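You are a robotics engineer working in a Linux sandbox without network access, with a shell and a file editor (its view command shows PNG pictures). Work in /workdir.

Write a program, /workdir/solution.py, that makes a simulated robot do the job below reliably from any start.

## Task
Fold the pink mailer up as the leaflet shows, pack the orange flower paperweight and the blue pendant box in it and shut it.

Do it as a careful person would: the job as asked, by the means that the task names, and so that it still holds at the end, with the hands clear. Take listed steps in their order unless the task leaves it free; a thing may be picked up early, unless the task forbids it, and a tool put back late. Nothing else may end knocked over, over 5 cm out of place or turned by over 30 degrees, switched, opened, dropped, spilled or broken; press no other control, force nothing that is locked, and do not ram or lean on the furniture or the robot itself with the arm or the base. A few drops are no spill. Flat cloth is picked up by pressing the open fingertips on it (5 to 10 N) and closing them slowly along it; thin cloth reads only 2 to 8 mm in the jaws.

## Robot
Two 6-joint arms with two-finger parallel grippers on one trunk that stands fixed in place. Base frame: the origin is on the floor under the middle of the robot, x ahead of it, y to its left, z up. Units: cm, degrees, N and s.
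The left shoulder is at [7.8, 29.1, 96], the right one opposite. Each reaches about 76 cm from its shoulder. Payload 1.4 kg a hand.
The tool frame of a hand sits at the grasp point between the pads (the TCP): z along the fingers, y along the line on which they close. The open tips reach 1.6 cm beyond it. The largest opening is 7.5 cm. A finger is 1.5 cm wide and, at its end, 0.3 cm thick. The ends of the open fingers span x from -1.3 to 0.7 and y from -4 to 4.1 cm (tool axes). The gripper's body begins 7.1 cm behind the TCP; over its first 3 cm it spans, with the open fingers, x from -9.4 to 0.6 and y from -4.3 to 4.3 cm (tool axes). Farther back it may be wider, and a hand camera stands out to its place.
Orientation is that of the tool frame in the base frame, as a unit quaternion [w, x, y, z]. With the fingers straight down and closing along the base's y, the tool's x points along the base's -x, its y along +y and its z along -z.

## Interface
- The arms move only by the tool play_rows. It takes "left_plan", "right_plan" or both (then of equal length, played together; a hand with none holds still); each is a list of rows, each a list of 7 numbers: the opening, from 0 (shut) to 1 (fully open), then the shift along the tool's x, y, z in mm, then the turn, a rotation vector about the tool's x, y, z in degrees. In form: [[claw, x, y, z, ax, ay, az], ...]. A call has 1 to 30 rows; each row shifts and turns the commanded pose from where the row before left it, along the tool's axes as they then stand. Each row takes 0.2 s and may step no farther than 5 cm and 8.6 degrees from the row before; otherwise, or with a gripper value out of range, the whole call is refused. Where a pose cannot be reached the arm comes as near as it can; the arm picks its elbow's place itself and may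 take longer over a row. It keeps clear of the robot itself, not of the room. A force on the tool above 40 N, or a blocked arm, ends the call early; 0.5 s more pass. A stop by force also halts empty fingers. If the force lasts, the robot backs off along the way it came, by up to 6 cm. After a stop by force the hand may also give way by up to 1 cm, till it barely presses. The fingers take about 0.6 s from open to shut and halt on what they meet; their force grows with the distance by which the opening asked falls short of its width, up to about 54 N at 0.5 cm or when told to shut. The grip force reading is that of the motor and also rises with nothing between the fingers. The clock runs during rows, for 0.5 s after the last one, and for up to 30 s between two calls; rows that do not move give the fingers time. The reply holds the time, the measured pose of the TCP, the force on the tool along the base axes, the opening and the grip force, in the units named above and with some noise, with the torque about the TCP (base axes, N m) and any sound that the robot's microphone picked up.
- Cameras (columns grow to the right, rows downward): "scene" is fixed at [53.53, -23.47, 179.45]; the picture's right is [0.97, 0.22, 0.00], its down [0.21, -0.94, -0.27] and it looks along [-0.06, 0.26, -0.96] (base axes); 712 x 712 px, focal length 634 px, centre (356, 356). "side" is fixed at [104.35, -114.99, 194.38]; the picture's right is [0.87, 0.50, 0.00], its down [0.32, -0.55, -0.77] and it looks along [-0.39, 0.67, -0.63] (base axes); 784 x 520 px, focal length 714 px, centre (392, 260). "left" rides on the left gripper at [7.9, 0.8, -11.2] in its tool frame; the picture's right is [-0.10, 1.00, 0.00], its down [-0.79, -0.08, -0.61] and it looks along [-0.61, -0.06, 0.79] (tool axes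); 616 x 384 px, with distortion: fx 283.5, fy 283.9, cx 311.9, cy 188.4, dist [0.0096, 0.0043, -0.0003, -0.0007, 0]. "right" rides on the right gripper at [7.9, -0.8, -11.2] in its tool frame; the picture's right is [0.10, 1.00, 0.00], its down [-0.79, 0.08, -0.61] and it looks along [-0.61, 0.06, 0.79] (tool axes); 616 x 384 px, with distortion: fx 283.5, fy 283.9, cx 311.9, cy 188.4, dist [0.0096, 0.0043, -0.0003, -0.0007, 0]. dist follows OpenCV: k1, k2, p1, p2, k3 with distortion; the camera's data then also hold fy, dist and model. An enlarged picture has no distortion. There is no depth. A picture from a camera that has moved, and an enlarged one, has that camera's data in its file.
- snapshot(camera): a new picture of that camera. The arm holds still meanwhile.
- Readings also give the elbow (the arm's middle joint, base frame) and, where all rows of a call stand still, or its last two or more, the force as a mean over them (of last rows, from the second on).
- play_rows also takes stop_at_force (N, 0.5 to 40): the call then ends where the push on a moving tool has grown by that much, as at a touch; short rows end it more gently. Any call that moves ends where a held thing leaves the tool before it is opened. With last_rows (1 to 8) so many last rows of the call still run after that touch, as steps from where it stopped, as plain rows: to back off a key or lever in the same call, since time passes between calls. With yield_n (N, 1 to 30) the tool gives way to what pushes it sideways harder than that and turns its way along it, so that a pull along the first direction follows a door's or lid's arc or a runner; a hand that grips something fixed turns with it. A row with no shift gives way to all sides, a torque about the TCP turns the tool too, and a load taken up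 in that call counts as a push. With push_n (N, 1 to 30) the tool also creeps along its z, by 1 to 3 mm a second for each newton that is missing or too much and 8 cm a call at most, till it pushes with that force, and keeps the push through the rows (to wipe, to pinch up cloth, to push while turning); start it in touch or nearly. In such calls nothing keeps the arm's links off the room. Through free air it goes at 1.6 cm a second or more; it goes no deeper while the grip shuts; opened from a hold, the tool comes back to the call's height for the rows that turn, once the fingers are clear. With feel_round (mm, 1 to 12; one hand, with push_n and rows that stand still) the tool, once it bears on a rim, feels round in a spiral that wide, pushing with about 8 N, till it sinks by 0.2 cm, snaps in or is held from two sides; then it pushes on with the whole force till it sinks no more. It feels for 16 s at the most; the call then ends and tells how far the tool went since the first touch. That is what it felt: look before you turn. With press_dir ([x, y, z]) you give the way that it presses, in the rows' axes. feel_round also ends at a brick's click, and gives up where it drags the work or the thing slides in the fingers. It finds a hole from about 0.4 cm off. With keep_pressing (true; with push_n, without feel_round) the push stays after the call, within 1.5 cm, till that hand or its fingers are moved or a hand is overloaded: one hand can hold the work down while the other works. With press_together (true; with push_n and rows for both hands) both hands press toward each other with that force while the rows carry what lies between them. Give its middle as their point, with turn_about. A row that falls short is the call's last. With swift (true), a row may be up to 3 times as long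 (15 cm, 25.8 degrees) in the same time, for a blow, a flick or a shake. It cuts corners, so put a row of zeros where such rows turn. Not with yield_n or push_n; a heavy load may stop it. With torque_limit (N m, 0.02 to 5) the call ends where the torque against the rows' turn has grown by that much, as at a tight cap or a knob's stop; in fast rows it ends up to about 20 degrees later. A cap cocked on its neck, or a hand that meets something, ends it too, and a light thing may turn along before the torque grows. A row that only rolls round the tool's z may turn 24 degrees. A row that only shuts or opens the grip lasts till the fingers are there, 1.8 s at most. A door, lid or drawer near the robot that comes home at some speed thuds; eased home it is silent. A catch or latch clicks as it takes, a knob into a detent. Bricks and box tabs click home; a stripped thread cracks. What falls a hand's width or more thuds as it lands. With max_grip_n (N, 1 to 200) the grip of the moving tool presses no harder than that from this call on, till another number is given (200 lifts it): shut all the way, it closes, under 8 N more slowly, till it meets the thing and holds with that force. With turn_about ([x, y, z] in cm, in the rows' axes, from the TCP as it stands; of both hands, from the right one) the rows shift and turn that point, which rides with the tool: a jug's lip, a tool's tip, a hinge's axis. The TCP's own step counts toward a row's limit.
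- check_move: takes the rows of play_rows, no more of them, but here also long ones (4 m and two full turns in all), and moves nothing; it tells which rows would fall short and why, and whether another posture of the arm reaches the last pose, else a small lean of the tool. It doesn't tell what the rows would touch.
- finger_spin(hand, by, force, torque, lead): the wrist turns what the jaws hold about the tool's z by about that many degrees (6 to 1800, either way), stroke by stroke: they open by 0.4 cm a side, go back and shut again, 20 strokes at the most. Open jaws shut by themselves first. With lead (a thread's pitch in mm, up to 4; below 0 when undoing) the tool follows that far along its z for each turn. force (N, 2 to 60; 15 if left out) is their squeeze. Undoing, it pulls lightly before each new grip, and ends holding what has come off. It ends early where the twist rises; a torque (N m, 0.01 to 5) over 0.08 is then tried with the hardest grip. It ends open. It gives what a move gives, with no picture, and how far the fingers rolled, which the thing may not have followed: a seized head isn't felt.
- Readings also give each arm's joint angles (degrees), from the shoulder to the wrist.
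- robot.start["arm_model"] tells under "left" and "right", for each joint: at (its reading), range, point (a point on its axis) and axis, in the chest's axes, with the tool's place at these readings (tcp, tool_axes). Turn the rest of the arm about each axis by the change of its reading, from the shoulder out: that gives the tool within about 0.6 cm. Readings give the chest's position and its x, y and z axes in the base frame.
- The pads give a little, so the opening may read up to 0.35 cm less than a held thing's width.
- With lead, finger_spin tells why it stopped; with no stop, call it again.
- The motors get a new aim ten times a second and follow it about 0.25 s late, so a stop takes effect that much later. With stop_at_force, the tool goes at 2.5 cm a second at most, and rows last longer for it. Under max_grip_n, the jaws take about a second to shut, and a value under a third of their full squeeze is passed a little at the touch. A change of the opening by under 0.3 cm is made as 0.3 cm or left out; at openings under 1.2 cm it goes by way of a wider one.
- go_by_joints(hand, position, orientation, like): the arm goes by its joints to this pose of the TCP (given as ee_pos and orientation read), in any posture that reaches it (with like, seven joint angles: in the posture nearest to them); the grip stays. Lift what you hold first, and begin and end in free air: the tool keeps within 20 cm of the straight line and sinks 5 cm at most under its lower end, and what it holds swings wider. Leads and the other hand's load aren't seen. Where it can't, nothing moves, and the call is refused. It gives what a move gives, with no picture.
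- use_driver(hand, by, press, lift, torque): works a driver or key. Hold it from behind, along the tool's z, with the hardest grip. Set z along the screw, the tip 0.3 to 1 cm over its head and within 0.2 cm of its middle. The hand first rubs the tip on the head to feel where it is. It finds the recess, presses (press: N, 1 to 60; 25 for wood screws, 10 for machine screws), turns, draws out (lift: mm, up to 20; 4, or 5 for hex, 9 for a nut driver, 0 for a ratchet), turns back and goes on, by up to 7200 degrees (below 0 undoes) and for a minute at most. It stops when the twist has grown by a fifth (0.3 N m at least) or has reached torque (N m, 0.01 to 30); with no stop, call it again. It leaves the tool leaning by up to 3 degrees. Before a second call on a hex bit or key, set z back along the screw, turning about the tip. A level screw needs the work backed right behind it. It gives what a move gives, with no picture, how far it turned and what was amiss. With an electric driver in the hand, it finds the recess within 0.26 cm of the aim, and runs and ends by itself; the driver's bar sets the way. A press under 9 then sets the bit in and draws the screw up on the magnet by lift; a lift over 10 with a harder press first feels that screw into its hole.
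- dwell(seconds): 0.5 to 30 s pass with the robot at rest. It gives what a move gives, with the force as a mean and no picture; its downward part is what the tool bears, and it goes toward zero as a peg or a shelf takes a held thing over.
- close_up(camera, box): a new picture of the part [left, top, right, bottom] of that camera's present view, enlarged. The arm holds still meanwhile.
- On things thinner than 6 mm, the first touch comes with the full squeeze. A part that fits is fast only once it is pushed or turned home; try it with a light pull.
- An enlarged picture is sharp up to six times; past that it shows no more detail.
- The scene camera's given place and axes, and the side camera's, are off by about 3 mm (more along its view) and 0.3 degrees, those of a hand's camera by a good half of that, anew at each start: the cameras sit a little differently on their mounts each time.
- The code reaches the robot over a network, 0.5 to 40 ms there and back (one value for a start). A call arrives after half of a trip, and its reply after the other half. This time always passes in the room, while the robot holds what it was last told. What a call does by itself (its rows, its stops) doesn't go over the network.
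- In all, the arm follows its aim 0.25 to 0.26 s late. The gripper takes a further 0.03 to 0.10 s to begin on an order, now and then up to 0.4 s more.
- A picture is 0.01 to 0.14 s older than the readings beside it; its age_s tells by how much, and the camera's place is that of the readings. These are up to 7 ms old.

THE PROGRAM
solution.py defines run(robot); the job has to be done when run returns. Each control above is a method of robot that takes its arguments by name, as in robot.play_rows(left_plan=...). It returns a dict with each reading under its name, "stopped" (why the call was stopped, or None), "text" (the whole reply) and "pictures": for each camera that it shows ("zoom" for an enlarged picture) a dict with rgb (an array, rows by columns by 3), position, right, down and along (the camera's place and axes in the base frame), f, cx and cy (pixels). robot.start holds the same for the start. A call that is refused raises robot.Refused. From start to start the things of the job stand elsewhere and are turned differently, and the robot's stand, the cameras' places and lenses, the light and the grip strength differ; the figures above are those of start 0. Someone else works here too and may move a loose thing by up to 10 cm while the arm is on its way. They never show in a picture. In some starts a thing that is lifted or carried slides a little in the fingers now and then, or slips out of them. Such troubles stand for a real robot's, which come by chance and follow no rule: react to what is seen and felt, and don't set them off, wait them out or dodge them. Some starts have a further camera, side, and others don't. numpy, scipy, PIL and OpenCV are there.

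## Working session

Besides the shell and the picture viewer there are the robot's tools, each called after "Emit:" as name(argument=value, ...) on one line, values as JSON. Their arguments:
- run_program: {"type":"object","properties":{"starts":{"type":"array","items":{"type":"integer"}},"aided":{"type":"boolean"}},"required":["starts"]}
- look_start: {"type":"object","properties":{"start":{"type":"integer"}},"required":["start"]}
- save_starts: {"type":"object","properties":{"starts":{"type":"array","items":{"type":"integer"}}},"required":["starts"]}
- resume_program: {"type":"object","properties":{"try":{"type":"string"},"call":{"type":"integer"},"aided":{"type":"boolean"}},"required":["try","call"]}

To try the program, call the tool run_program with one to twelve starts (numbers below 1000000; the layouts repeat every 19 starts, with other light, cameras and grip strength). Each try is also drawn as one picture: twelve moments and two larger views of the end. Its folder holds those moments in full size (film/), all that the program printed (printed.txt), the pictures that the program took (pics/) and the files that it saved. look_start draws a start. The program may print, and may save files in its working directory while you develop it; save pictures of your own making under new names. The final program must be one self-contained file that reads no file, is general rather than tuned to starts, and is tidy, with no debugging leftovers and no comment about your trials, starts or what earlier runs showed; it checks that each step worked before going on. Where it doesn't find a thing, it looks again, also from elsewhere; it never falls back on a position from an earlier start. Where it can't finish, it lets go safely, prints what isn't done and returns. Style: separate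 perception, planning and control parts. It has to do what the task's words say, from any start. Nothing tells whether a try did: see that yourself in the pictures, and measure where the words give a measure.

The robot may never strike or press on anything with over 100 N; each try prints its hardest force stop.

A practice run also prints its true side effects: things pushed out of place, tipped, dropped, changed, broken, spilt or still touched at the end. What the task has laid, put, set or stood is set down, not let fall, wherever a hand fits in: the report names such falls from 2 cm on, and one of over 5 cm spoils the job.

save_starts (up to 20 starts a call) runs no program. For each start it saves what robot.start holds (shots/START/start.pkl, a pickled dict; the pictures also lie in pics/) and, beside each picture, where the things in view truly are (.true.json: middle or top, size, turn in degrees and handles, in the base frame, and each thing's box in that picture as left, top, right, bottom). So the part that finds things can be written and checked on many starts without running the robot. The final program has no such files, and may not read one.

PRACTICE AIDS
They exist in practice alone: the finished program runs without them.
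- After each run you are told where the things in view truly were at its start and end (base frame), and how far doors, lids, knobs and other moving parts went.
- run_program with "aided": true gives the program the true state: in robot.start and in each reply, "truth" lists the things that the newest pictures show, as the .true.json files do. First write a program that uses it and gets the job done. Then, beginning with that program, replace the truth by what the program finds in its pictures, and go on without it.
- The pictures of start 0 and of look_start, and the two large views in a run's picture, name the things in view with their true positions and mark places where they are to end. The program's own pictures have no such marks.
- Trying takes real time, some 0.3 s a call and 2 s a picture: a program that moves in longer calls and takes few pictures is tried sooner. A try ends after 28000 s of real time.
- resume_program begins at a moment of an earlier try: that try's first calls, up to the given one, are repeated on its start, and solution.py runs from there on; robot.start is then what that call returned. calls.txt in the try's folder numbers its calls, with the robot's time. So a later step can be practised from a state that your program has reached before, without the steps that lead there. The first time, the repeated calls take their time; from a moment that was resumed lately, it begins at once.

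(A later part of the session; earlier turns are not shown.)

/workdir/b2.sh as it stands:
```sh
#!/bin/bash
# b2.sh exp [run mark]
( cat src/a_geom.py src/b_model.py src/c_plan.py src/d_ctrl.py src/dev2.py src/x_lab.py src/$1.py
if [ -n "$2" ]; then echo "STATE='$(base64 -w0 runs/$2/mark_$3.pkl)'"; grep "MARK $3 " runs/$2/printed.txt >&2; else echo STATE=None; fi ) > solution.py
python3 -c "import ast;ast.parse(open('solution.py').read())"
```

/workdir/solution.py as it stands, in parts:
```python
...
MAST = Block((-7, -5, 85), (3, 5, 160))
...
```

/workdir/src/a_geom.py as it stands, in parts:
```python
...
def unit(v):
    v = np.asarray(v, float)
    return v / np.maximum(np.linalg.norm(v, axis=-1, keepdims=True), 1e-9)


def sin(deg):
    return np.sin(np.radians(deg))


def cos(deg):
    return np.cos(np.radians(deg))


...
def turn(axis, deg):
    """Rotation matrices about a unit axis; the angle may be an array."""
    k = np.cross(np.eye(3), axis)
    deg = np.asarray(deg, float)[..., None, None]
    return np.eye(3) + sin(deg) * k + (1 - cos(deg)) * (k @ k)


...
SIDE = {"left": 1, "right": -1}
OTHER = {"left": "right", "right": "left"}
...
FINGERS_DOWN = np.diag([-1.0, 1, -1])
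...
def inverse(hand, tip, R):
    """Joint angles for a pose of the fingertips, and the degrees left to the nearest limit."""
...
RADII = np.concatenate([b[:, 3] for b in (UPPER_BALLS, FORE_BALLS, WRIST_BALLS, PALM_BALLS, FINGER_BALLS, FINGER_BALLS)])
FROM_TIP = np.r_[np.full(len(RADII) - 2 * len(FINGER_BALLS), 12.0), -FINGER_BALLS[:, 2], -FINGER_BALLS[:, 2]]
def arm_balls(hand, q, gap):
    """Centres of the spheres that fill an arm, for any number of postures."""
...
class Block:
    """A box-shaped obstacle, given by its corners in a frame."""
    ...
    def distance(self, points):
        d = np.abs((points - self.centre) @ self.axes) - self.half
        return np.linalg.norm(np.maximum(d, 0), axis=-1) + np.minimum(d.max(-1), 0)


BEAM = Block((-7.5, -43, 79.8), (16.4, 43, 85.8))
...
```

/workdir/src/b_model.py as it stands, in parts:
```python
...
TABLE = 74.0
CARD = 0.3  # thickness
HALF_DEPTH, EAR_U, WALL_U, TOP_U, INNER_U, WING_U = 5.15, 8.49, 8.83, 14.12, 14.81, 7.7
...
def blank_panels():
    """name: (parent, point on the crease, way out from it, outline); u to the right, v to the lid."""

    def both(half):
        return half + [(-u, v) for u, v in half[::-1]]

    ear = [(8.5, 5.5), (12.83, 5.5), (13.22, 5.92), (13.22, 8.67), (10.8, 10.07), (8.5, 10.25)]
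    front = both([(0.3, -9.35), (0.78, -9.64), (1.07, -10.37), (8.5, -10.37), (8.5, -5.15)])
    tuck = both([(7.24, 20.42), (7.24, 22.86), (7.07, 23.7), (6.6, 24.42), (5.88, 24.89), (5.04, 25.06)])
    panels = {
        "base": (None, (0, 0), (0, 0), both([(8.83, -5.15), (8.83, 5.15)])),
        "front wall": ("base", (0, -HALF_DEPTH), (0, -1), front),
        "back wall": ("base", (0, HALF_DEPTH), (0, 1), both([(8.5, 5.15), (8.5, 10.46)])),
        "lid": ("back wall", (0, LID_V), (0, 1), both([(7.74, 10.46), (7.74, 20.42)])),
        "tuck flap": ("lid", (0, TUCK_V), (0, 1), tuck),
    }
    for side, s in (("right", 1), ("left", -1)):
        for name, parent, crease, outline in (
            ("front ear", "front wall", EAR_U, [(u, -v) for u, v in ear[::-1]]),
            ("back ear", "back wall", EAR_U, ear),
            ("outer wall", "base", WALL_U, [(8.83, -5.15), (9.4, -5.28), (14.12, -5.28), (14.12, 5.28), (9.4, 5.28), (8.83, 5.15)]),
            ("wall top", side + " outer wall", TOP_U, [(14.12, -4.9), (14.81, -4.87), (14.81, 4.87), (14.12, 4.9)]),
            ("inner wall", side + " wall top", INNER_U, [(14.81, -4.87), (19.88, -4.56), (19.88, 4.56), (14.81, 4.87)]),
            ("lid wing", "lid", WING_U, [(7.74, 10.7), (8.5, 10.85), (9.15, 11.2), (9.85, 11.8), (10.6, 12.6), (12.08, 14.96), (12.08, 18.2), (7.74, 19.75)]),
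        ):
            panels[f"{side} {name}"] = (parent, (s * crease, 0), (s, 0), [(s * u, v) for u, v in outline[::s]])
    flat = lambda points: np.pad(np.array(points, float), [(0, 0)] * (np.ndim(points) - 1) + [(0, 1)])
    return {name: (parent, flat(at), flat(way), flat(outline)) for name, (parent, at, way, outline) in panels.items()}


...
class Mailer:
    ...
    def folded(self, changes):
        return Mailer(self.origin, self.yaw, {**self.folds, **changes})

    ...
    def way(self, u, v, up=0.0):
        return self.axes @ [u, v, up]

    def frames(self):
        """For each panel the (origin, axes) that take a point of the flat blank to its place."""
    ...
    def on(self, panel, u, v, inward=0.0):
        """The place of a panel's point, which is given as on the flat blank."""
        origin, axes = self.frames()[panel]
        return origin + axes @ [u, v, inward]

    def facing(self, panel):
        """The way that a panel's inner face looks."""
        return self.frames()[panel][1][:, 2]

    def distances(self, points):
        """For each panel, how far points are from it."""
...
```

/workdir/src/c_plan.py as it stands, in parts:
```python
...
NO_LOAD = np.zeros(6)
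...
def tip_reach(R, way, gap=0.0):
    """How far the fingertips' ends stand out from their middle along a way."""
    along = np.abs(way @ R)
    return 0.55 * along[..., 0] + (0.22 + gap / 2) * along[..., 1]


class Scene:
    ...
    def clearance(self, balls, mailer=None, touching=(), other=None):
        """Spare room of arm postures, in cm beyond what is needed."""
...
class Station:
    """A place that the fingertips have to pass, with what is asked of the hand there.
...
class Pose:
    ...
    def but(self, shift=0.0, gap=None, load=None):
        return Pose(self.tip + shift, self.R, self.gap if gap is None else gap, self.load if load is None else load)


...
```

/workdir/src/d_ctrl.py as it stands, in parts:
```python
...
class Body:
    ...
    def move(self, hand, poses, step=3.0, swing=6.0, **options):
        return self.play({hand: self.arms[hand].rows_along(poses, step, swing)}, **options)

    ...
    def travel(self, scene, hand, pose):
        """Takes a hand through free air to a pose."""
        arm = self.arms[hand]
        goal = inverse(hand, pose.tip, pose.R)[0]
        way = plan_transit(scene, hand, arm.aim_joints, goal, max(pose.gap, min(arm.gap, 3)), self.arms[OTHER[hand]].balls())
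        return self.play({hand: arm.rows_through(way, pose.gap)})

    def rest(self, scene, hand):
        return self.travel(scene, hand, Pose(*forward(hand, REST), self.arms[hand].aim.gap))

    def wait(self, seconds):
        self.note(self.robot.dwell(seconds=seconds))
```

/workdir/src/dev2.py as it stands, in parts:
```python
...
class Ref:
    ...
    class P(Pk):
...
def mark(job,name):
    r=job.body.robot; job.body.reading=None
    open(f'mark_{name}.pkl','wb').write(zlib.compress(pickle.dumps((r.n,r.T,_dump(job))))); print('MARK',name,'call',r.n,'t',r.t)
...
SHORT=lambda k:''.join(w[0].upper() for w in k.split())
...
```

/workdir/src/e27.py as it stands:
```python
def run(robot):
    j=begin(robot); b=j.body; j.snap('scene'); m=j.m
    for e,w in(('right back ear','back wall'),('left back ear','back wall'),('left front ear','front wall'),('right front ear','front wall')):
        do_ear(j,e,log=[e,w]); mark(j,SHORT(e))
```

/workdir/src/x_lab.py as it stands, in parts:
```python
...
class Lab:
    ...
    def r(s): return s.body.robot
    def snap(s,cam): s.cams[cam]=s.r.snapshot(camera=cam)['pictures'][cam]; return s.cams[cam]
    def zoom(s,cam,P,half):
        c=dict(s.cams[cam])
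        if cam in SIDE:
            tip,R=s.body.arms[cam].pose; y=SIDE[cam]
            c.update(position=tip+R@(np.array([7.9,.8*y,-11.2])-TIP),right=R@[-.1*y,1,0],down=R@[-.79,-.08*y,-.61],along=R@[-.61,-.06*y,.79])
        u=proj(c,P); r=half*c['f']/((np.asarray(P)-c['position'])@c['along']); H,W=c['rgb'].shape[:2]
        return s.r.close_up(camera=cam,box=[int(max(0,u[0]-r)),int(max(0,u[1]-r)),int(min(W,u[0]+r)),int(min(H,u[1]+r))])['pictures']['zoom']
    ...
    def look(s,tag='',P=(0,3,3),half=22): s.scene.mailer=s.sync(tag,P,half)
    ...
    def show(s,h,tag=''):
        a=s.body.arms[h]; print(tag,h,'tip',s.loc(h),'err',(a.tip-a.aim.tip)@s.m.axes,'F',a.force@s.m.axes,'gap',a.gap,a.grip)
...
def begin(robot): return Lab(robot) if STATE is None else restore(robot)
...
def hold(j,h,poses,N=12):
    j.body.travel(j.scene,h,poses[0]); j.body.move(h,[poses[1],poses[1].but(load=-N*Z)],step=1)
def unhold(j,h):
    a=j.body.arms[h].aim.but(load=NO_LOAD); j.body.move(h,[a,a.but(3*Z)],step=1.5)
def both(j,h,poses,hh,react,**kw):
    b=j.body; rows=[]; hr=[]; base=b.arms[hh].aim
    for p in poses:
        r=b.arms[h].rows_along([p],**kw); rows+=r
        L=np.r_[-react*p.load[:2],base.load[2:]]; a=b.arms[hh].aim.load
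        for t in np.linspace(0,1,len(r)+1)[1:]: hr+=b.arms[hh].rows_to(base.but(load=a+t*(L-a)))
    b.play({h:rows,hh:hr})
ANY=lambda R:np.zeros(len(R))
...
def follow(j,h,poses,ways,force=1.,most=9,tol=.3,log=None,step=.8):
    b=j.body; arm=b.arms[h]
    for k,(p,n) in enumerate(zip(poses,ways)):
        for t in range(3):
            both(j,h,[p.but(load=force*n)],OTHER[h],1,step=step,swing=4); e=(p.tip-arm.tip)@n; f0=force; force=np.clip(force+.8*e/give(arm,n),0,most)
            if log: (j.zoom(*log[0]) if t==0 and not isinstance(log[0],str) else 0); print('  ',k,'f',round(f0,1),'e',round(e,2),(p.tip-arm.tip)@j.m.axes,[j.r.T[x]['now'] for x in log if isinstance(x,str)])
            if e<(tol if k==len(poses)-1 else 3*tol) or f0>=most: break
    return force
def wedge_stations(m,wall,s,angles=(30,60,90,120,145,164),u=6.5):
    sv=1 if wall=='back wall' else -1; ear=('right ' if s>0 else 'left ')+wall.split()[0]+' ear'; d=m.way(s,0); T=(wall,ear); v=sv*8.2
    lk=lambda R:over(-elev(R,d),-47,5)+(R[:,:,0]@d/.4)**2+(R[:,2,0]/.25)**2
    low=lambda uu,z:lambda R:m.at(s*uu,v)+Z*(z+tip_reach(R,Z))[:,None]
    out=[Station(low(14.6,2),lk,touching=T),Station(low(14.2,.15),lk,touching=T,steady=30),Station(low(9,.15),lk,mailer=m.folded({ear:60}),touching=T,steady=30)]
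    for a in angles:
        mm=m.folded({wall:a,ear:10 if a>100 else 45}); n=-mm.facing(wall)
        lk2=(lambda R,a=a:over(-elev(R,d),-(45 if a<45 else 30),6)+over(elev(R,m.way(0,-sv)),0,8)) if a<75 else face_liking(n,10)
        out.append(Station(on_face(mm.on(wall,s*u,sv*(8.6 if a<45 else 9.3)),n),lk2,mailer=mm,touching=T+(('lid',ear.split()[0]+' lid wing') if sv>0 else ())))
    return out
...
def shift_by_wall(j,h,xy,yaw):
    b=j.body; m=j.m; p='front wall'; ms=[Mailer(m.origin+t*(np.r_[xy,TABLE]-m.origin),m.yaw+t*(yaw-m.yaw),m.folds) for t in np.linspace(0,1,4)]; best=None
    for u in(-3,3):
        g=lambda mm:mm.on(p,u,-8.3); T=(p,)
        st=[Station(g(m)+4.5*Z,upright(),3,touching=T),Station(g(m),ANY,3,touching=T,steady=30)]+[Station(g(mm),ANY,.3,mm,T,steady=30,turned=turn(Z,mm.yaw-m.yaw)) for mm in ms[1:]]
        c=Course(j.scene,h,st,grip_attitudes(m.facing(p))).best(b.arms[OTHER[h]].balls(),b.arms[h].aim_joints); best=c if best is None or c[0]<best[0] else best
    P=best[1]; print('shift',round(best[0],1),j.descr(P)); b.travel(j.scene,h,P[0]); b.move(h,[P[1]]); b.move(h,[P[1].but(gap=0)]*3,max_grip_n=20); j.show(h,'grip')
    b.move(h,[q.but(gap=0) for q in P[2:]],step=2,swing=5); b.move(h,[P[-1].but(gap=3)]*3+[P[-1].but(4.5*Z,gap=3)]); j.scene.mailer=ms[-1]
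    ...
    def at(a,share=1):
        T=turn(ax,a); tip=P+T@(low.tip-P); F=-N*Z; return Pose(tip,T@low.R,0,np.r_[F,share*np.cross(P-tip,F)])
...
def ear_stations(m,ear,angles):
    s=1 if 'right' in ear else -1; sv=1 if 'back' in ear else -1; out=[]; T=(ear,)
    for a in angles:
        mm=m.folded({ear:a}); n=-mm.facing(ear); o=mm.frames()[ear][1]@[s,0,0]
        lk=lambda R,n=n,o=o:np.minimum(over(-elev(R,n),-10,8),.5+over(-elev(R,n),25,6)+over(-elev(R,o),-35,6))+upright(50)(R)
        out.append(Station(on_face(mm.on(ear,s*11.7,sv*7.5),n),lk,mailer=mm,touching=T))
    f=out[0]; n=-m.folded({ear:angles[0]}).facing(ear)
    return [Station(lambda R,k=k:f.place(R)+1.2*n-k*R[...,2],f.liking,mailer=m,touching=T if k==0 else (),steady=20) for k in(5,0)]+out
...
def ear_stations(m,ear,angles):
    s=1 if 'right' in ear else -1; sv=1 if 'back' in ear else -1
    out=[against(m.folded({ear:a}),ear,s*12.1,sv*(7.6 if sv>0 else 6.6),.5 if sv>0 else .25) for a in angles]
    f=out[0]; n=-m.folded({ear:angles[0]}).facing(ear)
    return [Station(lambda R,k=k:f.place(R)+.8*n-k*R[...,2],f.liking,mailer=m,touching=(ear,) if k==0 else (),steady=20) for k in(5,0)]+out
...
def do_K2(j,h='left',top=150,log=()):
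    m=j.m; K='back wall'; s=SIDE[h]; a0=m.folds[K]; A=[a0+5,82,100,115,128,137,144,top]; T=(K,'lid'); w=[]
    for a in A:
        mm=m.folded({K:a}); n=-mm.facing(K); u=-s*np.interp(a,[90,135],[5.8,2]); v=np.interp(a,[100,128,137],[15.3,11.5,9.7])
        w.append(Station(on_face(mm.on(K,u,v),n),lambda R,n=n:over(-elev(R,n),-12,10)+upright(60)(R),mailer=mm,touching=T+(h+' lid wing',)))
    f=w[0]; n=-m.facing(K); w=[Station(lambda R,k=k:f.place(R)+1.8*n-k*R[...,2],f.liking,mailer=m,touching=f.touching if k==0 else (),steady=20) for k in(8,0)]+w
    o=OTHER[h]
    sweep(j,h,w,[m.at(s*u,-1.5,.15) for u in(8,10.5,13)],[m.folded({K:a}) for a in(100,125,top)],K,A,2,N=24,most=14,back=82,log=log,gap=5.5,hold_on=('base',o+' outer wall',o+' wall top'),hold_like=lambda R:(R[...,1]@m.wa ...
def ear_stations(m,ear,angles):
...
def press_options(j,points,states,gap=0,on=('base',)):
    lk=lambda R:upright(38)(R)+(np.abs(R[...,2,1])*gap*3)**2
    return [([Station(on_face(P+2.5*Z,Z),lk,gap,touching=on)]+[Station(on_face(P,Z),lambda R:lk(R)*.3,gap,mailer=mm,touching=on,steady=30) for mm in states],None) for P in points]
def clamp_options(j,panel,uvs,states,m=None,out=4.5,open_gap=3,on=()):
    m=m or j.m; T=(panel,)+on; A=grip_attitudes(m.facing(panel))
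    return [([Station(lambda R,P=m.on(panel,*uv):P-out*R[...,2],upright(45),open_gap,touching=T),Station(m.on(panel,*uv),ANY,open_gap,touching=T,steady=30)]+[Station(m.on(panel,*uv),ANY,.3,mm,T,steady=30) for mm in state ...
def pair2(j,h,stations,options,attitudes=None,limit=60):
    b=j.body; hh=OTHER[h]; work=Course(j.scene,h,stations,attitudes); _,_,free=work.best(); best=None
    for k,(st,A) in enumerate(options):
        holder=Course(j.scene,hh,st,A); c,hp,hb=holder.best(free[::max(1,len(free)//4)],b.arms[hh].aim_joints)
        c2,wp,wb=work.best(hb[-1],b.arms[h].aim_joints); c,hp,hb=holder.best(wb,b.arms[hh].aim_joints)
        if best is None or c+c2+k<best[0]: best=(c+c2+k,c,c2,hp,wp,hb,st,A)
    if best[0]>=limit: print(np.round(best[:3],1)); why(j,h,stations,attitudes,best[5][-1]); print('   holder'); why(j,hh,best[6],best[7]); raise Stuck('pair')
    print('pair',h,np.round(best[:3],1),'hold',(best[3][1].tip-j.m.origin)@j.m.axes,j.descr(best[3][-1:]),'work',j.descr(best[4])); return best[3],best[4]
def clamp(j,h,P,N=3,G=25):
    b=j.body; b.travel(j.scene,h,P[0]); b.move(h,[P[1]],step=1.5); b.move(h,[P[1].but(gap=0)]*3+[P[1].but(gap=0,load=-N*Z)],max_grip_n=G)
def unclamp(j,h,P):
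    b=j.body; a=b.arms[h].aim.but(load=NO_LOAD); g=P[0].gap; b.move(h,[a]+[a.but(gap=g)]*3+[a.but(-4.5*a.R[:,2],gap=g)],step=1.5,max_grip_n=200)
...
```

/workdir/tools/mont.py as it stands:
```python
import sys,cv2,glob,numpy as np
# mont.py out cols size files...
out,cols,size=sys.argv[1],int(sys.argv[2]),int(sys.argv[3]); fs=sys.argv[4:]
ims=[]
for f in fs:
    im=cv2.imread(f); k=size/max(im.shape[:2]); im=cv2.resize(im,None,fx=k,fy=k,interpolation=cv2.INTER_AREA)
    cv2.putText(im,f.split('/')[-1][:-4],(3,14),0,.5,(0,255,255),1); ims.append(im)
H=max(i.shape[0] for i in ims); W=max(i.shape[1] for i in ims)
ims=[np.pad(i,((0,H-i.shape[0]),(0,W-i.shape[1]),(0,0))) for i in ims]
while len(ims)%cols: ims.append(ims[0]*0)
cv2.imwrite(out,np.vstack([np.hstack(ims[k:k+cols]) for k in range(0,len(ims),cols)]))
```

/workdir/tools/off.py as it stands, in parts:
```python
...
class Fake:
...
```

```bash
cd /workdir
cat >> src/x_lab.py <<'EOF'
def ear_approach(m,ear,f):
    s=1 if 'right' in ear else -1; n=-m.facing(ear); o=m.frames()[ear][1]@[s,0,0]; nn=unit(n*[1,1,0])
    return [Station(lambda R,d=d,k=k:f.place(R)+1.1*nn+d*o-k*R[...,2],f.liking,mailer=m,touching=(ear,) if d==0 else (),steady=20) for d,k in((2.5,3),(2.5,0),(0,0))]
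def do_ear(j,ear,top=152,log=()):
    m=j.m; b=j.body; h=ear.split()[0]; hh=OTHER[h]; a0=m.folds[ear]; A=list(np.linspace(a0+10,top,int((top-a0)/26)+1)); s=SIDE[h]; front='front' in ear; F='front wall'
    if front: m=m.folded({F:86}); opt=clamp_options(j,F,[(s*u,-8.2) for u in(3,5.5)],[m],m)
    else: opt=press_options(j,[m.at(s*u,v,.15) for u,v in((2,0),(4,0),(6,0))],[m])
    st=ear_stations(m,ear,[a0]+A)[2:]; hp,wp=pair2(j,h,ear_approach(m,ear,st[0])+st[1:],opt)
    clamp(j,hh,hp) if front else hold(j,hh,hp,18)
    b.travel(j.scene,h,wp[0]); b.move(h,wp[1:3],step=1)
    f=follow(j,h,wp[3:],[m.folded({ear:a}).facing(ear) for a in A],force=.7,most=3,log=list(log),step=1.2); b.wait(10)
    k=min(range(len(A)),key=lambda i:abs(A[i]-70)); P=wp[3+k:][::-1][1:]; e=P[-1]
    both(j,h,P+[e.but(-.5*m.folded({ear:A[k]}).facing(ear)-5*e.R[:,2])],hh,1,step=1.5); unclamp(j,hh,hp) if front else unhold(j,hh)
    j.scene.mailer=j.m.folded({ear:90}); b.rest(j.scene,h); b.rest(j.scene,hh); j.look(SHORT(ear))
ROLL=[ # outer, top, inner, tilt, gap (None: trailing finger on the wall), force
 (14,0,26,42,0,1.2),(32,0,32,42,0,1.3),(52,0,35,42,0,1.4),(72,0,35,40,0,1.5),(88,8,36,36,3,2),(91,25,38,32,5.6,2.5),(91,42,38,28,5.8,2.8),
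 (91,52,38,26,None,3),(91,70,40,20,None,3),(91,88,44,12,None,3),(91,90,62,6,None,3),(91,90,76,2,None,3),(91,90,86,0,None,3)]
def roll_stations(m,side,v=-1,r=3.3):
    s=1 if side=='right' else -1; out=m.way(s,0); ax=np.cross(Z,out); O,T,I=(side+x for x in(' outer wall',' wall top',' inner wall'))
    A=np.array([turn(ax,t)@turn(m.way(1,0),l)@np.c_[np.cross(y,-Z),y,-Z] for t in range(0,49,4) for l in range(0,45,5) for y in(out,-out)])
    yo=lambda R:R[...,1]*np.sign(R[...,1]@out)[...,None]; tilt=lambda R:np.degrees(np.arcsin(-yo(R)[...,2]))
    lk=lambda t,w=7:lambda R:((tilt(R)-t)/w)**2+(R[...,2,0]/.6)**2
    low=lambda u,z:lambda R:m.at(s*u,v)+Z*(z+tip_reach(R,Z))[:,None]
    st=[Station(low(u,z),lk(42),touching=(I,) if z<1 else (),steady=k) for u,z,k in((21.3,2.5,1),(21,.15,20),(18.6,.15,20))]
    for o,t,i,ti,g,f in ROLL:
        mm=m.folded({O:o,T:t,I:i}); n=-mm.facing(I); P=mm.on(I,s*(INNER_U+r),v); load=-f*n
        if g is None: g=(WALL_U+.1-(P+.2*n-m.origin)@out)/cos(ti); load=load-(np.minimum(f*n@out,0)*-1+3.5)*out if False else -f*n*Z-3.5*out
        st.append(Station(lambda R,P=P,n=n,g=g:P+n*(CARD/2+tip_reach(R,n)*(1 if g==0 else .6))[...,None]+yo(R)*g/2,lk(ti,7 if g==0 else 3),g,mm,(O,T,I,side+' front ear',side+' back ear'),load))
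    return st,A
def prop_option(j,ear,states):
    m=j.m; K='back wall'; s=1 if 'right' in ear else -1; k0=m.folds[K]; m=m.folded({ear:90}); g=lambda mm:mm.on(ear,s*11.4,7.0); T=(ear,ear.replace('back','front')); U=m.way(1,0)
    A=np.array([turn(U,l)@np.c_[np.cross(y,-Z),y,-Z] for l in range(-20,31,5) for y in(U,-U)]); up=lambda a:turn(U,(a-k0)*.8)
    st=[Station(lambda R:g(m)-4.5*R[...,2],ANY,3,touching=T),Station(g(m),ANY,3,touching=T,steady=50)]
    st+=[Station(g(m.folded({K:a})),ANY,.3,m.folded({K:a}),T,-f*Z,50,up(a)) for a,f in zip(np.linspace(k0,92,4)[1:],(5,7,10))]
    return st+[Station(g(m.folded({K:92})),ANY,.3,mm,T,-14*Z,50,up(92)) for mm in states],A
def do_roll(j,h,prop,log=True):
    b=j.body; hh=OTHER[h]; s=-SIDE[h]; K='back wall'; m=j.m.folded({K:92}) if prop else j.m; O,T,I=(h+x for x in(' outer wall',' wall top',' inner wall'))
    st,A=roll_stations(m,h); states=[x.mailer for x in st[7:12:2]]
    for x in st: x.mailer=x.mailer or m
    hp,wp=pair2(j,h,st,[prop_option(j,hh+' back ear',states)] if prop else press_options(j,[m.at(-s*u,v,.15) for u,v in((3,-1),(5,-1),(5,-3))],states),A,limit=150)
    if prop:
        clamp(j,hh,hp,2,25); b.move(hh,[p.but(gap=0) for p in hp[2:6]],step=.6,swing=3); j.scene.mailer=m; j.look('propped'); j.show(hh); d=j.m.origin-m.origin; wp=[p.but(d) for p in wp]
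    else: hold(j,hh,hp,18)
    b.travel(j.scene,h,wp[0]); b.move(h,wp[1:3],step=1); arm=b.arms[h]
    for k,p in enumerate(wp[3:]):
        both(j,h,[p],hh,1,step=1,swing=4)
        if log: j.zoom(h,m.at(s*8,0,4),8) if k%2 else None; print('  ',ROLL[k][:3],'->',[j.r.T[x]['now'] for x in(O,T,I,K)],'err',(p.tip-arm.tip)@m.axes,'gap %.1f'%p.gap,arm.gap,arm.grip)
    p=wp[-1]; c=p.but(m.way(s,0)*((WALL_U-.35)-(p.tip-j.m.origin)@m.way(s,0)),gap=0,load=-2*m.way(s,0)-2*Z)
    both(j,h,[c]*4,hh,1); j.zoom(h,m.at(s*8,0,4),8); print('   shut',[j.r.T[x]['now'] for x in(O,T,I,K)],arm.gap,arm.grip)
    c=c.but(load=NO_LOAD); both(j,h,[c],hh,1); b.move(h,[c.but(gap=3)]*3+[c.but(-5*c.R[:,2],gap=3)],step=1.5); j.scene.mailer=j.m.folded({O:90,T:90,I:90})
    unclamp(j,hh,hp) if prop else unhold(j,hh); b.rest(j.scene,h); b.rest(j.scene,hh); j.look('roll')
EOF
cat > src/e28.py <<'EOF'
def run(robot):
    j=begin(robot); b=j.body; j.snap('scene'); m=j.m
    e='right back ear'; do_ear(j,e,log=[e,'back wall']); mark(j,'E')
    do_roll(j,'left',True); mark(j,'RL')
    do_roll(j,'right',False); mark(j,'RR')
EOF
./b2.sh e28 047_start9 RFE && python3 tools/off.py | grep -v '^   [0-9] f' | cut -c1-330
```

```text
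[119.6   1.  118.6]
   cost 11 like 5.6 spare 25 room 0.1 table cam 3.3 48@-13/x-38 other 14.8
   cost 67 like 8.2 spare 12 room -0.4 right lid wing fing 0.4 32@-0/x-34 other 11.3
   cost 15 like 9.6 spare 19 room 0.1 right lid wing fing 0.6 40@-15/x-68 other 12.6
   cost 8 like 3.3 spare 18 room 0.3 right lid wing palm 1.0 40@-0/x-37 other 9.8
   cost 1 like 1.0 spare 17 room 2.2 right lid wing palm 2.8 32@18/x32 other 7.2
   cost 0 like 0.2 spare 21 room 3.0 right lid wing palm 4.2 24@-0/x-148 other 6.1
   cost 0 like 0.0 spare 17 room 2.4 right lid wing palm 3.0 8@-45/x-120 other 3.1
   cost 0 like 0.1 spare 19 room 3.6 right front ear fing 3.5 16@-60/x-91 other 2.1
   cost 0 like 0.2 spare 23 room 2.6 back wall fing 2.6 24@-45/x-93 other 1.9
   holder
   cost 0 like 0.0 spare 25 room 4.8 front wall fing 4.4 0@0/x180 
   cost 0 like 0.0 spare 25 room 2.4 table fing 2.4 0@0/x180 MARK RFE call 256 t 0
Traceback (most recent call last):
  File "/workdir/tools/off.py", line 22, in <module>
    t=time.time(); G['run'](Fake()); print('cpu',round(time.time()-t,1))
                   ~~~~~~~~^^^^^^^^
  File "solution.py", line 1034, in run
    e='right back ear'; do_ear(j,e,log=[e,'back wall']); mark(j,'E')
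                        ~~~~~~^^^^^^^^^^^^^^^^^^^^^^^^^
  File "solution.py", line 988, in do_ear
    st=ear_stations(m,ear,[a0]+A)[2:]; hp,wp=pair2(j,h,ear_approach(m,ear,st[0])+st[1:],opt)
                                             ~~~~~^^^^^^^^^^^^^^^^^^^^^^^^^^^^^^^^^^^^^^^^^^
  File "solution.py", line 959, in pair2
    if best[0]>=limit: print(np.round(best[:3],1)); why(j,h,stations,attitudes,best[5][-1]); print('   holder'); why(j,hh,best[6],best[7]); raise Stuck('pair')
                                                                                                                                            ^^^^^^^^^^^^^^^^^^^
sol.Stuck: pair
```

```bash
cd /workdir && cat > /tmp/d1.py <<'EOF'
import sys; sys.path.insert(0,'/workdir/tools'); from off import *
globals().update({k:v for k,v in G.items() if not k.startswith('__')})
j=begin(Fake()); m=j.m; e='right back ear'; f=ear_stations(m,e,[0])[2]; S=ear_approach(m,e,f)[1]
for t in (40,48,56):
  for az in (0,15):
    for x in(-90,-60,90):
        R=m.axes@turn(np.array([cos(az+90),sin(az+90),0]),t)@turn(Z,x-180)@FINGERS_DOWN; P=S.place(R[None])[0]; q,sp=inverse('right',P,R); bl=arm_balls('right',q,0)
        print(t,az,x,(P-m.origin)@m.axes,q.round(),round(float(sp)),'like %.1f'%S.liking(R[None])[0],'room %.1f'%j.scene.clearance(bl,m))
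EOF
python3 /tmp/d1.py
```

```text
40 0 -90 [14.46  9.43  0.48] [13. 74. 47. 52. 51. 11.] 9 like 5.4 room -1.2
40 0 -60 [14.46  9.52  0.4 ] [ 15.  71.  50.  51.  51. -17.] 10 like 6.3 room -0.7
40 0 90 [14.46 10.28 -0.31] [  15.   56.   86.   30.   51. -167.] -49 like 11.1 room -2.2
40 15 -90 [14.46  8.92  0.95] [14. 90. 14. 81. 50.  7.] -20 like 2.7 room -1.2
40 15 -60 [14.46  8.92  0.95] [ 15.  89.  14.  81.  50. -21.] -17 like 2.8 room -0.1
40 15 90 [14.46 10.15 -0.19] [  14.   65.   66.   54.   50. -172.] -54 like 8.9 room -1.8
48 0 -90 [14.46  9.25  0.65] [11. 75. 50. 49. 42. 10.] 10 like 4.3 room -1.6
48 0 -60 [14.46  8.96  0.92] [ 13.  69.  56.  46.  43. -18.] 13 like 3.7 room -0.8
48 0 90 [14.46 10.01 -0.05] [  13.   57.   88.   26.   43. -169.] -51 like 8.5 room -2.3
48 15 -90 [14.46  8.85  1.01] [12. 92. 14. 83. 43.  3.] -25 like 2.2 room -2.5
48 15 -60 [14.46  8.85  1.02] [ 13.  91.  14.  83.  42. -25.] -21 like 2.4 room -1.0
48 15 90 [14.46  9.1   0.78] [  12.   65.   68.   56.   43. -177.] -59 like 2.9 room -1.2
56 0 -90 [14.46  8.92  0.95] [10. 75. 52. 45. 34.  8.] 11 like 3.1 room -2.6
56 0 -60 [14.46  8.89  0.98] [ 11.  71.  58.  43.  34. -19.] 14 like 3.3 room -2.0
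56 0 90 [14.46  9.13  0.75] [  11.   58.   91.   23.   34. -170.] -52 like 3.7 room -2.8
56 15 -90 [14.46  8.78  1.08] [10. 95. 14. 85. 35. -2.] -32 like 2.0 room -3.8
56 15 -60 [14.46  8.77  1.09] [ 12.  93.  14.  86.  35. -30.] -28 like 2.1 room -2.1
56 15 90 [14.46  9.03  0.85] [ 10.  70.  63.  62.  35. 178.] -60 like 2.5 room -2.5
```

```bash
cd /workdir && cat > /tmp/d1.py <<'EOF'
import sys; sys.path.insert(0,'/workdir/tools'); from off import *
globals().update({k:v for k,v in G.items() if not k.startswith('__')})
j=begin(Fake()); m=j.m; e='right back ear'; f=ear_stations(m,e,[0])[2]; S=ear_approach(m,e,f)[1]
for t,az,x in((48,0,-90),(56,0,-60)):
        R=m.axes@turn(np.array([cos(az+90),sin(az+90),0]),t)@turn(Z,x-180)@FINGERS_DOWN; P=S.place(R[None])[0]; q,sp=inverse('right',P,R); bl=arm_balls('right',q,0)
        D={n:d-RADII for n,d in {**m.distances(bl),'beam':BEAM.distance(bl)}.items()}; D['table']=bl[:,2]-TABLE-RADII
        for n in sorted(D,key=lambda n:D[n].min())[:3]: k=D[n].argmin(); print(t,n,k,D[n].min().round(2),(bl[k]-m.origin)@m.axes,FROM_TIP[k])
EOF
python3 /tmp/d1.py
```

```text
48 table 45 0.42 [14.89  9.25  0.77] 0.4
48 right back ear 31 2.11 [15.26  8.95  1.7 ] 1.3
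48 right outer wall 46 3.35 [15.6   8.95  1.33] 1.3
56 table 45 0.71 [14.89  8.99  1.06] 0.4
56 right back ear 30 1.79 [14.7   8.79  1.35] 0.4
56 right outer wall 31 3.1 [15.5   8.5   1.76] 1.3
```

```bash
cd /workdir && cat >> /tmp/d1.py <<'EOF'
        print(j.scene.clearance(bl,m), j.scene.things, (MAST.distance(bl)-RADII).min(), (BEAM.distance(bl)-RADII).min(), len(RADII), len(FROM_TIP), q)
EOF
python3 /tmp/d1.py; grep -n "def clearance" -A18 solution.py | head -30
```

```text
48 table 45 0.42 [14.89  9.25  0.77] 0.4
48 right back ear 31 2.11 [15.26  8.95  1.7 ] 1.3
48 right outer wall 46 3.35 [15.6   8.95  1.33] 1.3
-1.564035329269899 {'board': <sol.Block object at 0x7f759dd2a710>} 22.255733245388594 8.337321094929052 60 60 [11.41 74.5  49.83 48.6  42.4   9.53]
56 table 45 0.71 [14.89  8.99  1.06] 0.4
56 right back ear 30 1.79 [14.7   8.79  1.35] 0.4
56 right outer wall 31 3.1 [15.5   8.5   1.76] 1.3
-1.9673873143595841 {'board': <sol.Block object at 0x7f759dd2a710>} 22.254303519881073 8.856249379797262 60 60 [ 11.12  70.61  57.75  42.67  34.48 -19.15]
286:    def clearance(self, balls, mailer=None, touching=(), other=None):
287-        """Spare room of arm postures, in cm beyond what is needed."""
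288-        room = np.minimum(BEAM.distance(balls), MAST.distance(balls)) - RADII - 2
289-        room[..., :2] = 9
290-        near_tip = np.minimum(0.12 * FROM_TIP, 1)
291-        for name, block in self.things.items():
292-            gaps = block.distance(balls) - RADII - near_tip
293-            room = np.minimum(room, np.where(FROM_TIP < 8, 9, gaps) if name in touching else gaps)
294-        gaps = balls[..., 2] - TABLE
295-        for name, distance in (mailer or self.mailer).distances(balls).items():
296-            gaps = np.minimum(gaps, np.where(FROM_TIP < 7, 9, distance) if name in touching else distance)
297-        gaps = (gaps - RADII) / np.maximum(near_tip, 0.3) - 0.6
298-        room = np.minimum(room, np.where(FROM_TIP < (2 if touching else 0), 9, gaps)).min(-1)
299-        return room if other is None else np.minimum(room, arm_clearance(balls, other))
300-
301-
302-def arm_clearance(balls, other):
303-    """Spare room between postures of one arm and one or more of the other."""
304-    other = other.reshape(-1, 3)
```

```bash
cd /workdir && cat > src/e28.py <<'EOF'
def things(j):
    B=j.scene.things['board']; B.centre[2]=74.55; B.half[2]=.55
    for n,k,hs in(('paperweight','orange flower paperweight',(2.2,2.2,1.1)),('box','blue pendant box',(3.5,3.5,1.))):
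        t=j.r.T[k]; j.scene.things[n]=Block(-np.array(hs),hs,np.array(t['centre']),turn(Z,t['yaw']))
def run(robot):
    j=begin(robot); b=j.body; j.snap('scene'); things(j); shift_by_wall(j,'left',(39,10),-85); b.rest(j.scene,'left'); j.look('shift')
    e='right back ear'; do_ear(j,e,log=[e,'back wall']); mark(j,'E')
    do_roll(j,'left',True); mark(j,'RL')
    do_roll(j,'right',False); mark(j,'RR')
EOF
./b2.sh e28 047_start9 RFE && python3 tools/off.py | grep -v '^   [0-9] f' | grep -v -e '->' | cut -c1-330
```

```text
shift 0.4 4@-90/x180 4@-90/x180 4@-90/x180 4@-90/x180 4@-90/x180
grip left tip [-3.   -5.35  3.29] err [-0. -0.  0.] F [ 0.45 -0.64 -3.5 ] gap 2.97 0.0
pair right [28.   1.1 26.9] hold [-2.   -0.    0.43] 16@-120/x-59 work 48@-0/x-69 48@-0/x-69 48@-0/x-69 48@-0/x-69 48@-0/x-69 32@-18/x-65 24@-23/x-63 24@-23/x-63 24@-23/x-63
TEXT 258 ['']
MARK E call 258 t 0
pair left [50.3 20.4 29.9] hold [8.49 4.27 3.48] 46@-90/x-90 work 41@-165/x-84 41@-165/x-84 41@-165/x-84 41@-165/x-84 41@-165/x-84 42@-157/x-80 44@-150/x-77 43@-142/x-75 40@-139/x-76 40@-129/x-75 42@-120/x-74 44@-112/x-74 41@-104/x-80 41@-99/x-83 40@-95/x-87 35@-90/x-90
 right tip [8.49 2.18 1.9 ] err [ 0. -0.  0.] F [-2.7  -1.07 -3.9 ] gap 0.0 43.7
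   shut [0.0, -0.1, 22.4, 47.3] 2.97 0.0
MARK RL call 265 t 0
pair right [67.1 28.5 37.6] hold [-5.   -1.    0.52] 24@-135/x177 work 41@-15/x-96 41@-15/x-96 41@-15/x-96 41@-15/x-96 41@-15/x-96 41@-15/x-96 42@-23/x-100 41@-32/x-102 43@-47/x-107 44@-56/x-108 42@-60/x-106 40@-64/x-103 37@-73/x-98 37@-73/x-98 36@-79/x-96 36@-79/x-96
   shut [0.1, -0.3, 17.1, 47.3] 0.0 43.7
MARK RR call 272 t 0
cpu 8.8MARK RFE call 256 t 0
```

Emit:
resume_program(try="047_start9", call=256, aided=true)

```text
start 9: the program ran to its end; ended at 650 s after 89 calls; force stops 0; side effects: none; picture: runs/048_start9/film.png
truly, at the start (base frame, cm): pink mailer middle [41.8, 21.4, 74.1], turned -86.0 degrees; orange flower paperweight middle [52.8, -17.4, 76.2], turned -56.0 degrees; pink mailer inside top [42.2, 21.4, 74.3], turned -86.0 degrees; blue pendant box middle [61.5, -11.5, 76.1], turned -51.0 degrees; pink mailer front wall middle [34.1, 20.8, 74.1], turned to 0.0 degrees (shut 90.0, open 0.0); pink mailer left front ear middle [33.4, 31.5, 74.1], turned to -0.0 degrees (shut 90.0, open 0.0); pink mailer right front ear middle [35.0, 10.1, 74.1], turned to -0.0 degrees (shut 90.0, open 0.0); pink mailer left outer wall middle [41.0, 32.8, 74.1], turned to -0.0 degrees (shut 90.0, open 0.0); pink mailer right outer wall middle [42.7, 9.9, 74.1], turned to -0.0 degrees (shut 90.0, open 0.0); pink mailer left wall top middle [40.8, 35.8, 74.1], turned to -0.0 degrees (shut 90.0, open 0.0); pink mailer back wall middle [49.6, 21.9, 74.1], turned to -0.0 degrees (shut 90.0, open 0.0); pink mailer left inner wall middle [40.6, 38.7, 74.1], turned to -0.0 degrees (shut 90.0, open 0.0); pink mailer right wall top middle [42.9, 6.9, 74.1], turned to -0.0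 degrees (shut 90.0, open 0.0); pink mailer left back ear middle [48.7, 32.6, 74.1], turned to 0.0 degrees (shut 90.0, open 0.0); pink mailer right back ear middle [50.3, 11.2, 74.1], turned to 0.0 degrees (shut 90.0, open 0.0); pink mailer right inner wall middle [43.1, 4.0, 74.1], turned to -0.0 degrees (shut 90.0, open 0.0)
truly, at the end (base frame, cm): pink mailer middle [39.6, 5.0, 74.1], turned -75.0 degrees; orange flower paperweight middle [52.8, -17.4, 76.2], turned -56.0 degrees; pink mailer inside top [40.0, 5.1, 74.3], turned -75.0 degrees; blue pendant box middle [61.5, -11.5, 76.1], turned -51.0 degrees; pink mailer left inner wall middle [36.0, 18.1, 81.1], turned to 19.6 degrees (shut 90.0, open 0.0); pink mailer left lid wing middle [46.6, 16.1, 83.6], turned to 54.1 degrees (shut 90.0, open 0.0); pink mailer left wall top middle [36.3, 17.1, 78.5], turned to 1.4 degrees (shut 90.0, open 0.0); pink mailer tuck flap middle [54.0, 9.0, 88.7], turned to -0.8 degrees (shut 90.0, open 0.0); pink mailer left outer wall middle [36.8, 15.2, 76.2], turned to 49.6 degrees (shut 90.0, open 0.0); pink mailer left back ear middle [41.9, 14.4, 77.5], turned to 91.8 degrees (shut 90.0, open 0.0); pink mailer left front ear middle [34.5, 12.5, 76.7], turned to 89.1 degrees (shut 90.0, open 0.0); pink mailer right inner wall middle [42.5, -5.7, 80.9], turned to 67.7 degrees (shut 90.0, open 0.0); pink mailer lid middle [50.1, 7.9, 82.7], turned to 0.7 degrees (shut 90.0, open 0.0); pink mailer right wall top middle [42.9, -6.9, 78.5], turned to 6.7 degrees (shut 90.0, open 0.0); pink mailer front wall middle [34.6, 3.7, 76.8], turned to 89.1 degrees (shut 90.0, open 0.0); pink mailer right front ear middle [39.0, -3.9, 76.7], turned to 91.4 degrees (shut 90.0, open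 0.0)
truly, parts that move: pink mailer front wall turns from 90 (shut) to 0 (open) degrees: 0 at the start, 0 to 90.2 on the way, 89.1 at the end; pink mailer left front ear turns from 90 (shut) to 0 (open) degrees: -0 at the start, -27.5 to 150 on the way, 89.1 at the end; pink mailer right front ear turns from 90 (shut) to 0 (open) degrees: -0 at the start, -27.5 to 153.6 on the way, 91.4 at the end; pink mailer left outer wall turns from 90 (shut) to 0 (open) degrees: -0 at the start, -0.1 to 90.6 on the way, 49.6 at the end; pink mailer right outer wall turns from 90 (shut) to 0 (open) degrees: -0 at the start, -0 to 90.7 on the way, 50.5 at the end; pink mailer left wall top turns from 90 (shut) to 0 (open) degrees: -0 at the start, -7.5 to 7.4 on the way, 1.4 at the end; pink mailer back wall turns from 90 (shut) to 0 (open) degrees: -0 at the start, -0 to 85.9 on the way, 55.6 at the end; pink mailer left inner wall turns from 90 (shut) to 0 (open) degrees: -0 at the start, -0 to 34.7 on the way, 19.6 at the end
 83.8] err [1.15 0.2  0.38] gap 0.0 0.0 0.2
   (88, 8, 36) -> [88.5, -1.0, 13.8, 84.8] err [0.33 1.26 0.45] gap 3.0 2.98 0.0
   (91, 25, 38) -> [90.6, -1.0, 9.3, 85.1] err [0.96 1.83 0.95] gap 5.6 5.56 0.0
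   (91, 42, 38) -> [90.5, -5.4, 6.6, 85.5] err [1.09 2.15 1.22] gap 5.8 5.84 0.0
   (91, 52, 38) -> [90.5, -7.5, 4.1, 85.6] err [0.97 2.   1.3 ] gap 4.5 4.42 0.1
   (91, 70, 40) -> [90.6, -7.2, 3.0, 85.7] err [1.08 1.93 1.45] gap 4.3 4.42 0.1
   (91, 88, 44) -> [90.4, -3.5, 10.0, 85.7] err [0.5  1.49 1.  ] gap 3.5 3.42 0.0
   (91, 90, 62) -> [89.5, -0.8, 12.0, 85.8] err [-0.06  0.96  0.5 ] gap 2.6 2.44 0.0
   (91, 90, 76) -> [88.4, -0.4, 14.1, 85.8] err [-0.51  0.53  0.14] gap 1.8 1.76 0.0
   (91, 90, 86) -> [86.6, 1.0, 17.1, 85.4] err [-0.46 -0.26 -0.37] gap 1.3 1.39 0.1
   shut [85.4, 2.0, 19.9, 85.2] 0.0 24.8
roll | moved [ 5.91 -0.12] 11.0 tilt 0 FW=89 BW=54 RFE=91 RBE=88 RIW=17 LFE=89 LBE=92 LOW=50 LWT=1 LIW=20 LLW=54
MARK RL call 314 t 0
pair right [76.6  6.8 69.8] hold [-3.   -1.    0.54] 24@-112/x-88 work 48@-42/x-110 48@-42/x-110 48@-42/x-110 44@-30/x-103 42@-23/x-100 41@-15/x-96 41@-15/x-96 36@-8/x-93 32@-0/x-90 28@-0/x-90 24@-0/x-90 20@-0/x-90 12@0/x-90 8@0/x-90 4@0/x-90 4@0/x-90
   (14, 0, 26) -> [11.4, 7.9, 35.5, 54.1] err [ 0.1  -0.82 -0.19] gap 0.0 0.0 43.9
   (32, 0, 32) -> [27.0, 9.2, 37.3, 54.1] err [ 0.03 -0.57  0.11] gap 0.0 0.0 43.7
   (52, 0, 35) -> [51.1, 8.8, 35.7, 54.1] err [ 0.46 -0.24 -0.07] gap 0.0 0.0 43.3
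   (72, 0, 35) -> [72.4, 8.0, 34.3, 54.1] err [0.46 0.42 0.35] gap 0.0 0.0 43.8
   (88, 8, 36) -> [89.0, 8.3, 36.4, 54.1] err [ 0.84 -0.15 -0.37] gap 3.0 3.0 0.1
   (91, 25, 38) -> [90.5, 12.9, 49.9, 54.1] err [ 1.02 -0.15 -0.27] gap 5.6 5.61 1.0
   (91, 42, 38) -> [88.8, 13.5, 67.1, 54.1] err [ 0.63 -0.11 -0.03] gap 5.8 5.94 0.4
   (91, 52, 38) -> [90.6, 13.5, 75.1, 54.1] err [ 0.27 -0.08 -0.02] gap 4.5 4.54 0.8
   (91, 70, 40) -> [90.7, 12.9, 87.2, 54.1] err [ 0.23 -0.05 -0.54] gap 4.3 4.26 0.6
   (91, 88, 44) -> [90.7, 11.2, 105.1, 54.1] err [ 0.19 -0.04 -1.04] gap 3.5 3.35 1.6
   (91, 90, 62) -> [90.4, 11.2, 111.5, 54.7] err [ 0.44 -0.02 -1.48] gap 2.6 2.9 22.7
   (91, 90, 76) -> [89.2, 14.0, 113.8, 55.5] err [ 0.62 -0.   -1.61] gap 1.8 2.72 46.6
   (91, 90, 86) -> [89.2, 14.2, 115.9, 56.2] err [ 0.77 -0.04 -1.75] gap 1.3 2.58 49.6
   shut [89.1, 17.4, 116.7, 57.1] 2.32 48.1
roll | moved [-0.38  0.11] -1.0 tilt 0 FW=89 BW=56 RFE=91 RBE=85 ROW=50 RWT=7 RIW=68 LFE=89 LBE=92 LOW=50 LWT=1 LIW=20 LLW=54
MARK RR call 345 t 0
```

```bash
cd /workdir && cut -c1-200 runs/048_start9/printed.txt | head -22; cd runs/048_start9/pics; ls | grep png | tr '\n' ' '; python3 ../../../tools/mont.py /workdir/pics/m.png 4 400 $(ls *zoom.png | sed -n '4,11p')
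```

```text
shift 0.4 4@-90/x180 4@-90/x180 4@-90/x180 4@-90/x180 4@-90/x180
grip left tip [-3.04 -5.46  3.09] err [-0.04 -0.11 -0.2 ] F [-0.94 -1.52  2.4 ] gap 0.27 23.3
shift | moved [-0.2   0.02] 0.0 tilt 0 FW=86 BW=47 RFE=91 RBE=-1 RIW=17 LFE=86 LBE=92 LIW=22 LLW=27
pair right [27.   1.1 26. ] hold [-2.   -0.    0.43] 16@-120/x-59 work 48@-0/x-69 48@-0/x-69 48@-0/x-69 48@-0/x-69 48@-0/x-69 32@-18/x-65 24@-23/x-63 24@-23/x-63 24@-23/x-63
   0 f 0.7 e -0.05 [-0.08  0.68  0.63] [11.5, 47.0]
   1 f 0.6 e 0.05 [0.11 0.45 0.7 ] [37.0, 48.3]
   2 f 0.7 e -0.06 [0.11 0.43 0.61] [63.7, 51.6]
   3 f 0.6 e -0.33 [ 0.33 -0.29 -0.28] [96.0, 49.2]
   4 f 0.2 e 0.19 [-0.17  0.27  0.17] [116.0, 49.3]
   5 f 0.5 e -0.01 [-0.23 -0.26 -0.09] [148.7, 48.7]
RBE | moved [0.01 0.1 ] 0.0 tilt 0 FW=86 BW=49 RFE=91 RBE=88 RIW=17 LFE=86 LBE=92 LIW=22 LLW=27
MARK E call 280 t 0
pair left [48.2 19.5 28.7] hold [8.49 4.18 3.46] 50@-90/x-90 work 41@-165/x-84 41@-165/x-84 41@-165/x-84 41@-165/x-84 41@-165/x-84 41@-165/x-84 42@-157/x-80 41@-148/x-78 40@-139/x-76 40@-129/x-75 42@-
propped | moved [-0.29  0.13] 0.0 tilt 0 FW=86 BW=84 RFE=91 RBE=89 RIW=17 LFE=86 LBE=92 LIW=22 LLW=27
 right tip [8.04 1.77 1.73] err [-0.74 -0.28 -0.17] F [-0.24 -1.59 20.2 ] gap 0.24 24.2
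   (14, 0, 26) -> [11.4, 6.0, 33.1, 83.9] err [-0.13  0.17  0.24] gap 0.0 0.0 0.0
   (32, 0, 32) -> [28.8, 7.0, 34.6, 83.8] err [-0.23  0.17  0.13] gap 0.0 0.0 0.1
   (52, 0, 35) -> [50.0, 7.4, 34.7, 83.8] err [-0.17  0.14  0.13] gap 0.0 0.0 0.0
   (72, 0, 35) -> [62.2, 6.8, 32.0, 83.8] err [1.15 0.2  0.38] gap 0.0 0.0 0.2
   (88, 8, 36) -> [88.5, -1.0, 13.8, 84.8] err [0.33 1.26 0.45] gap 3.0 2.98 0.0
   (91, 25, 38) -> [90.6, -1.0, 9.3, 85.1] err [0.96 1.83 0.95] gap 5.6 5.56 0.0
   (91, 42, 38) -> [90.5, -5.4, 6.6, 85.5] err [1.09 2.15 1.22] gap 5.8 5.84 0.0
312_zoom.png 313_scene.png 320_zoom.png 337_zoom.png 343_zoom.png 348_zoom.png 351_zoom.png 354_zoom.png 357_zoom.png 360_zoom.png 363_zoom.png 366_zoom.png 373_zoom.png 380_zoom.png 383_zoom.png 386_zoom.png 390_zoom.png 393_zoom.png 396_zoom.png 399_zoom.png 405_zoom.png 
```

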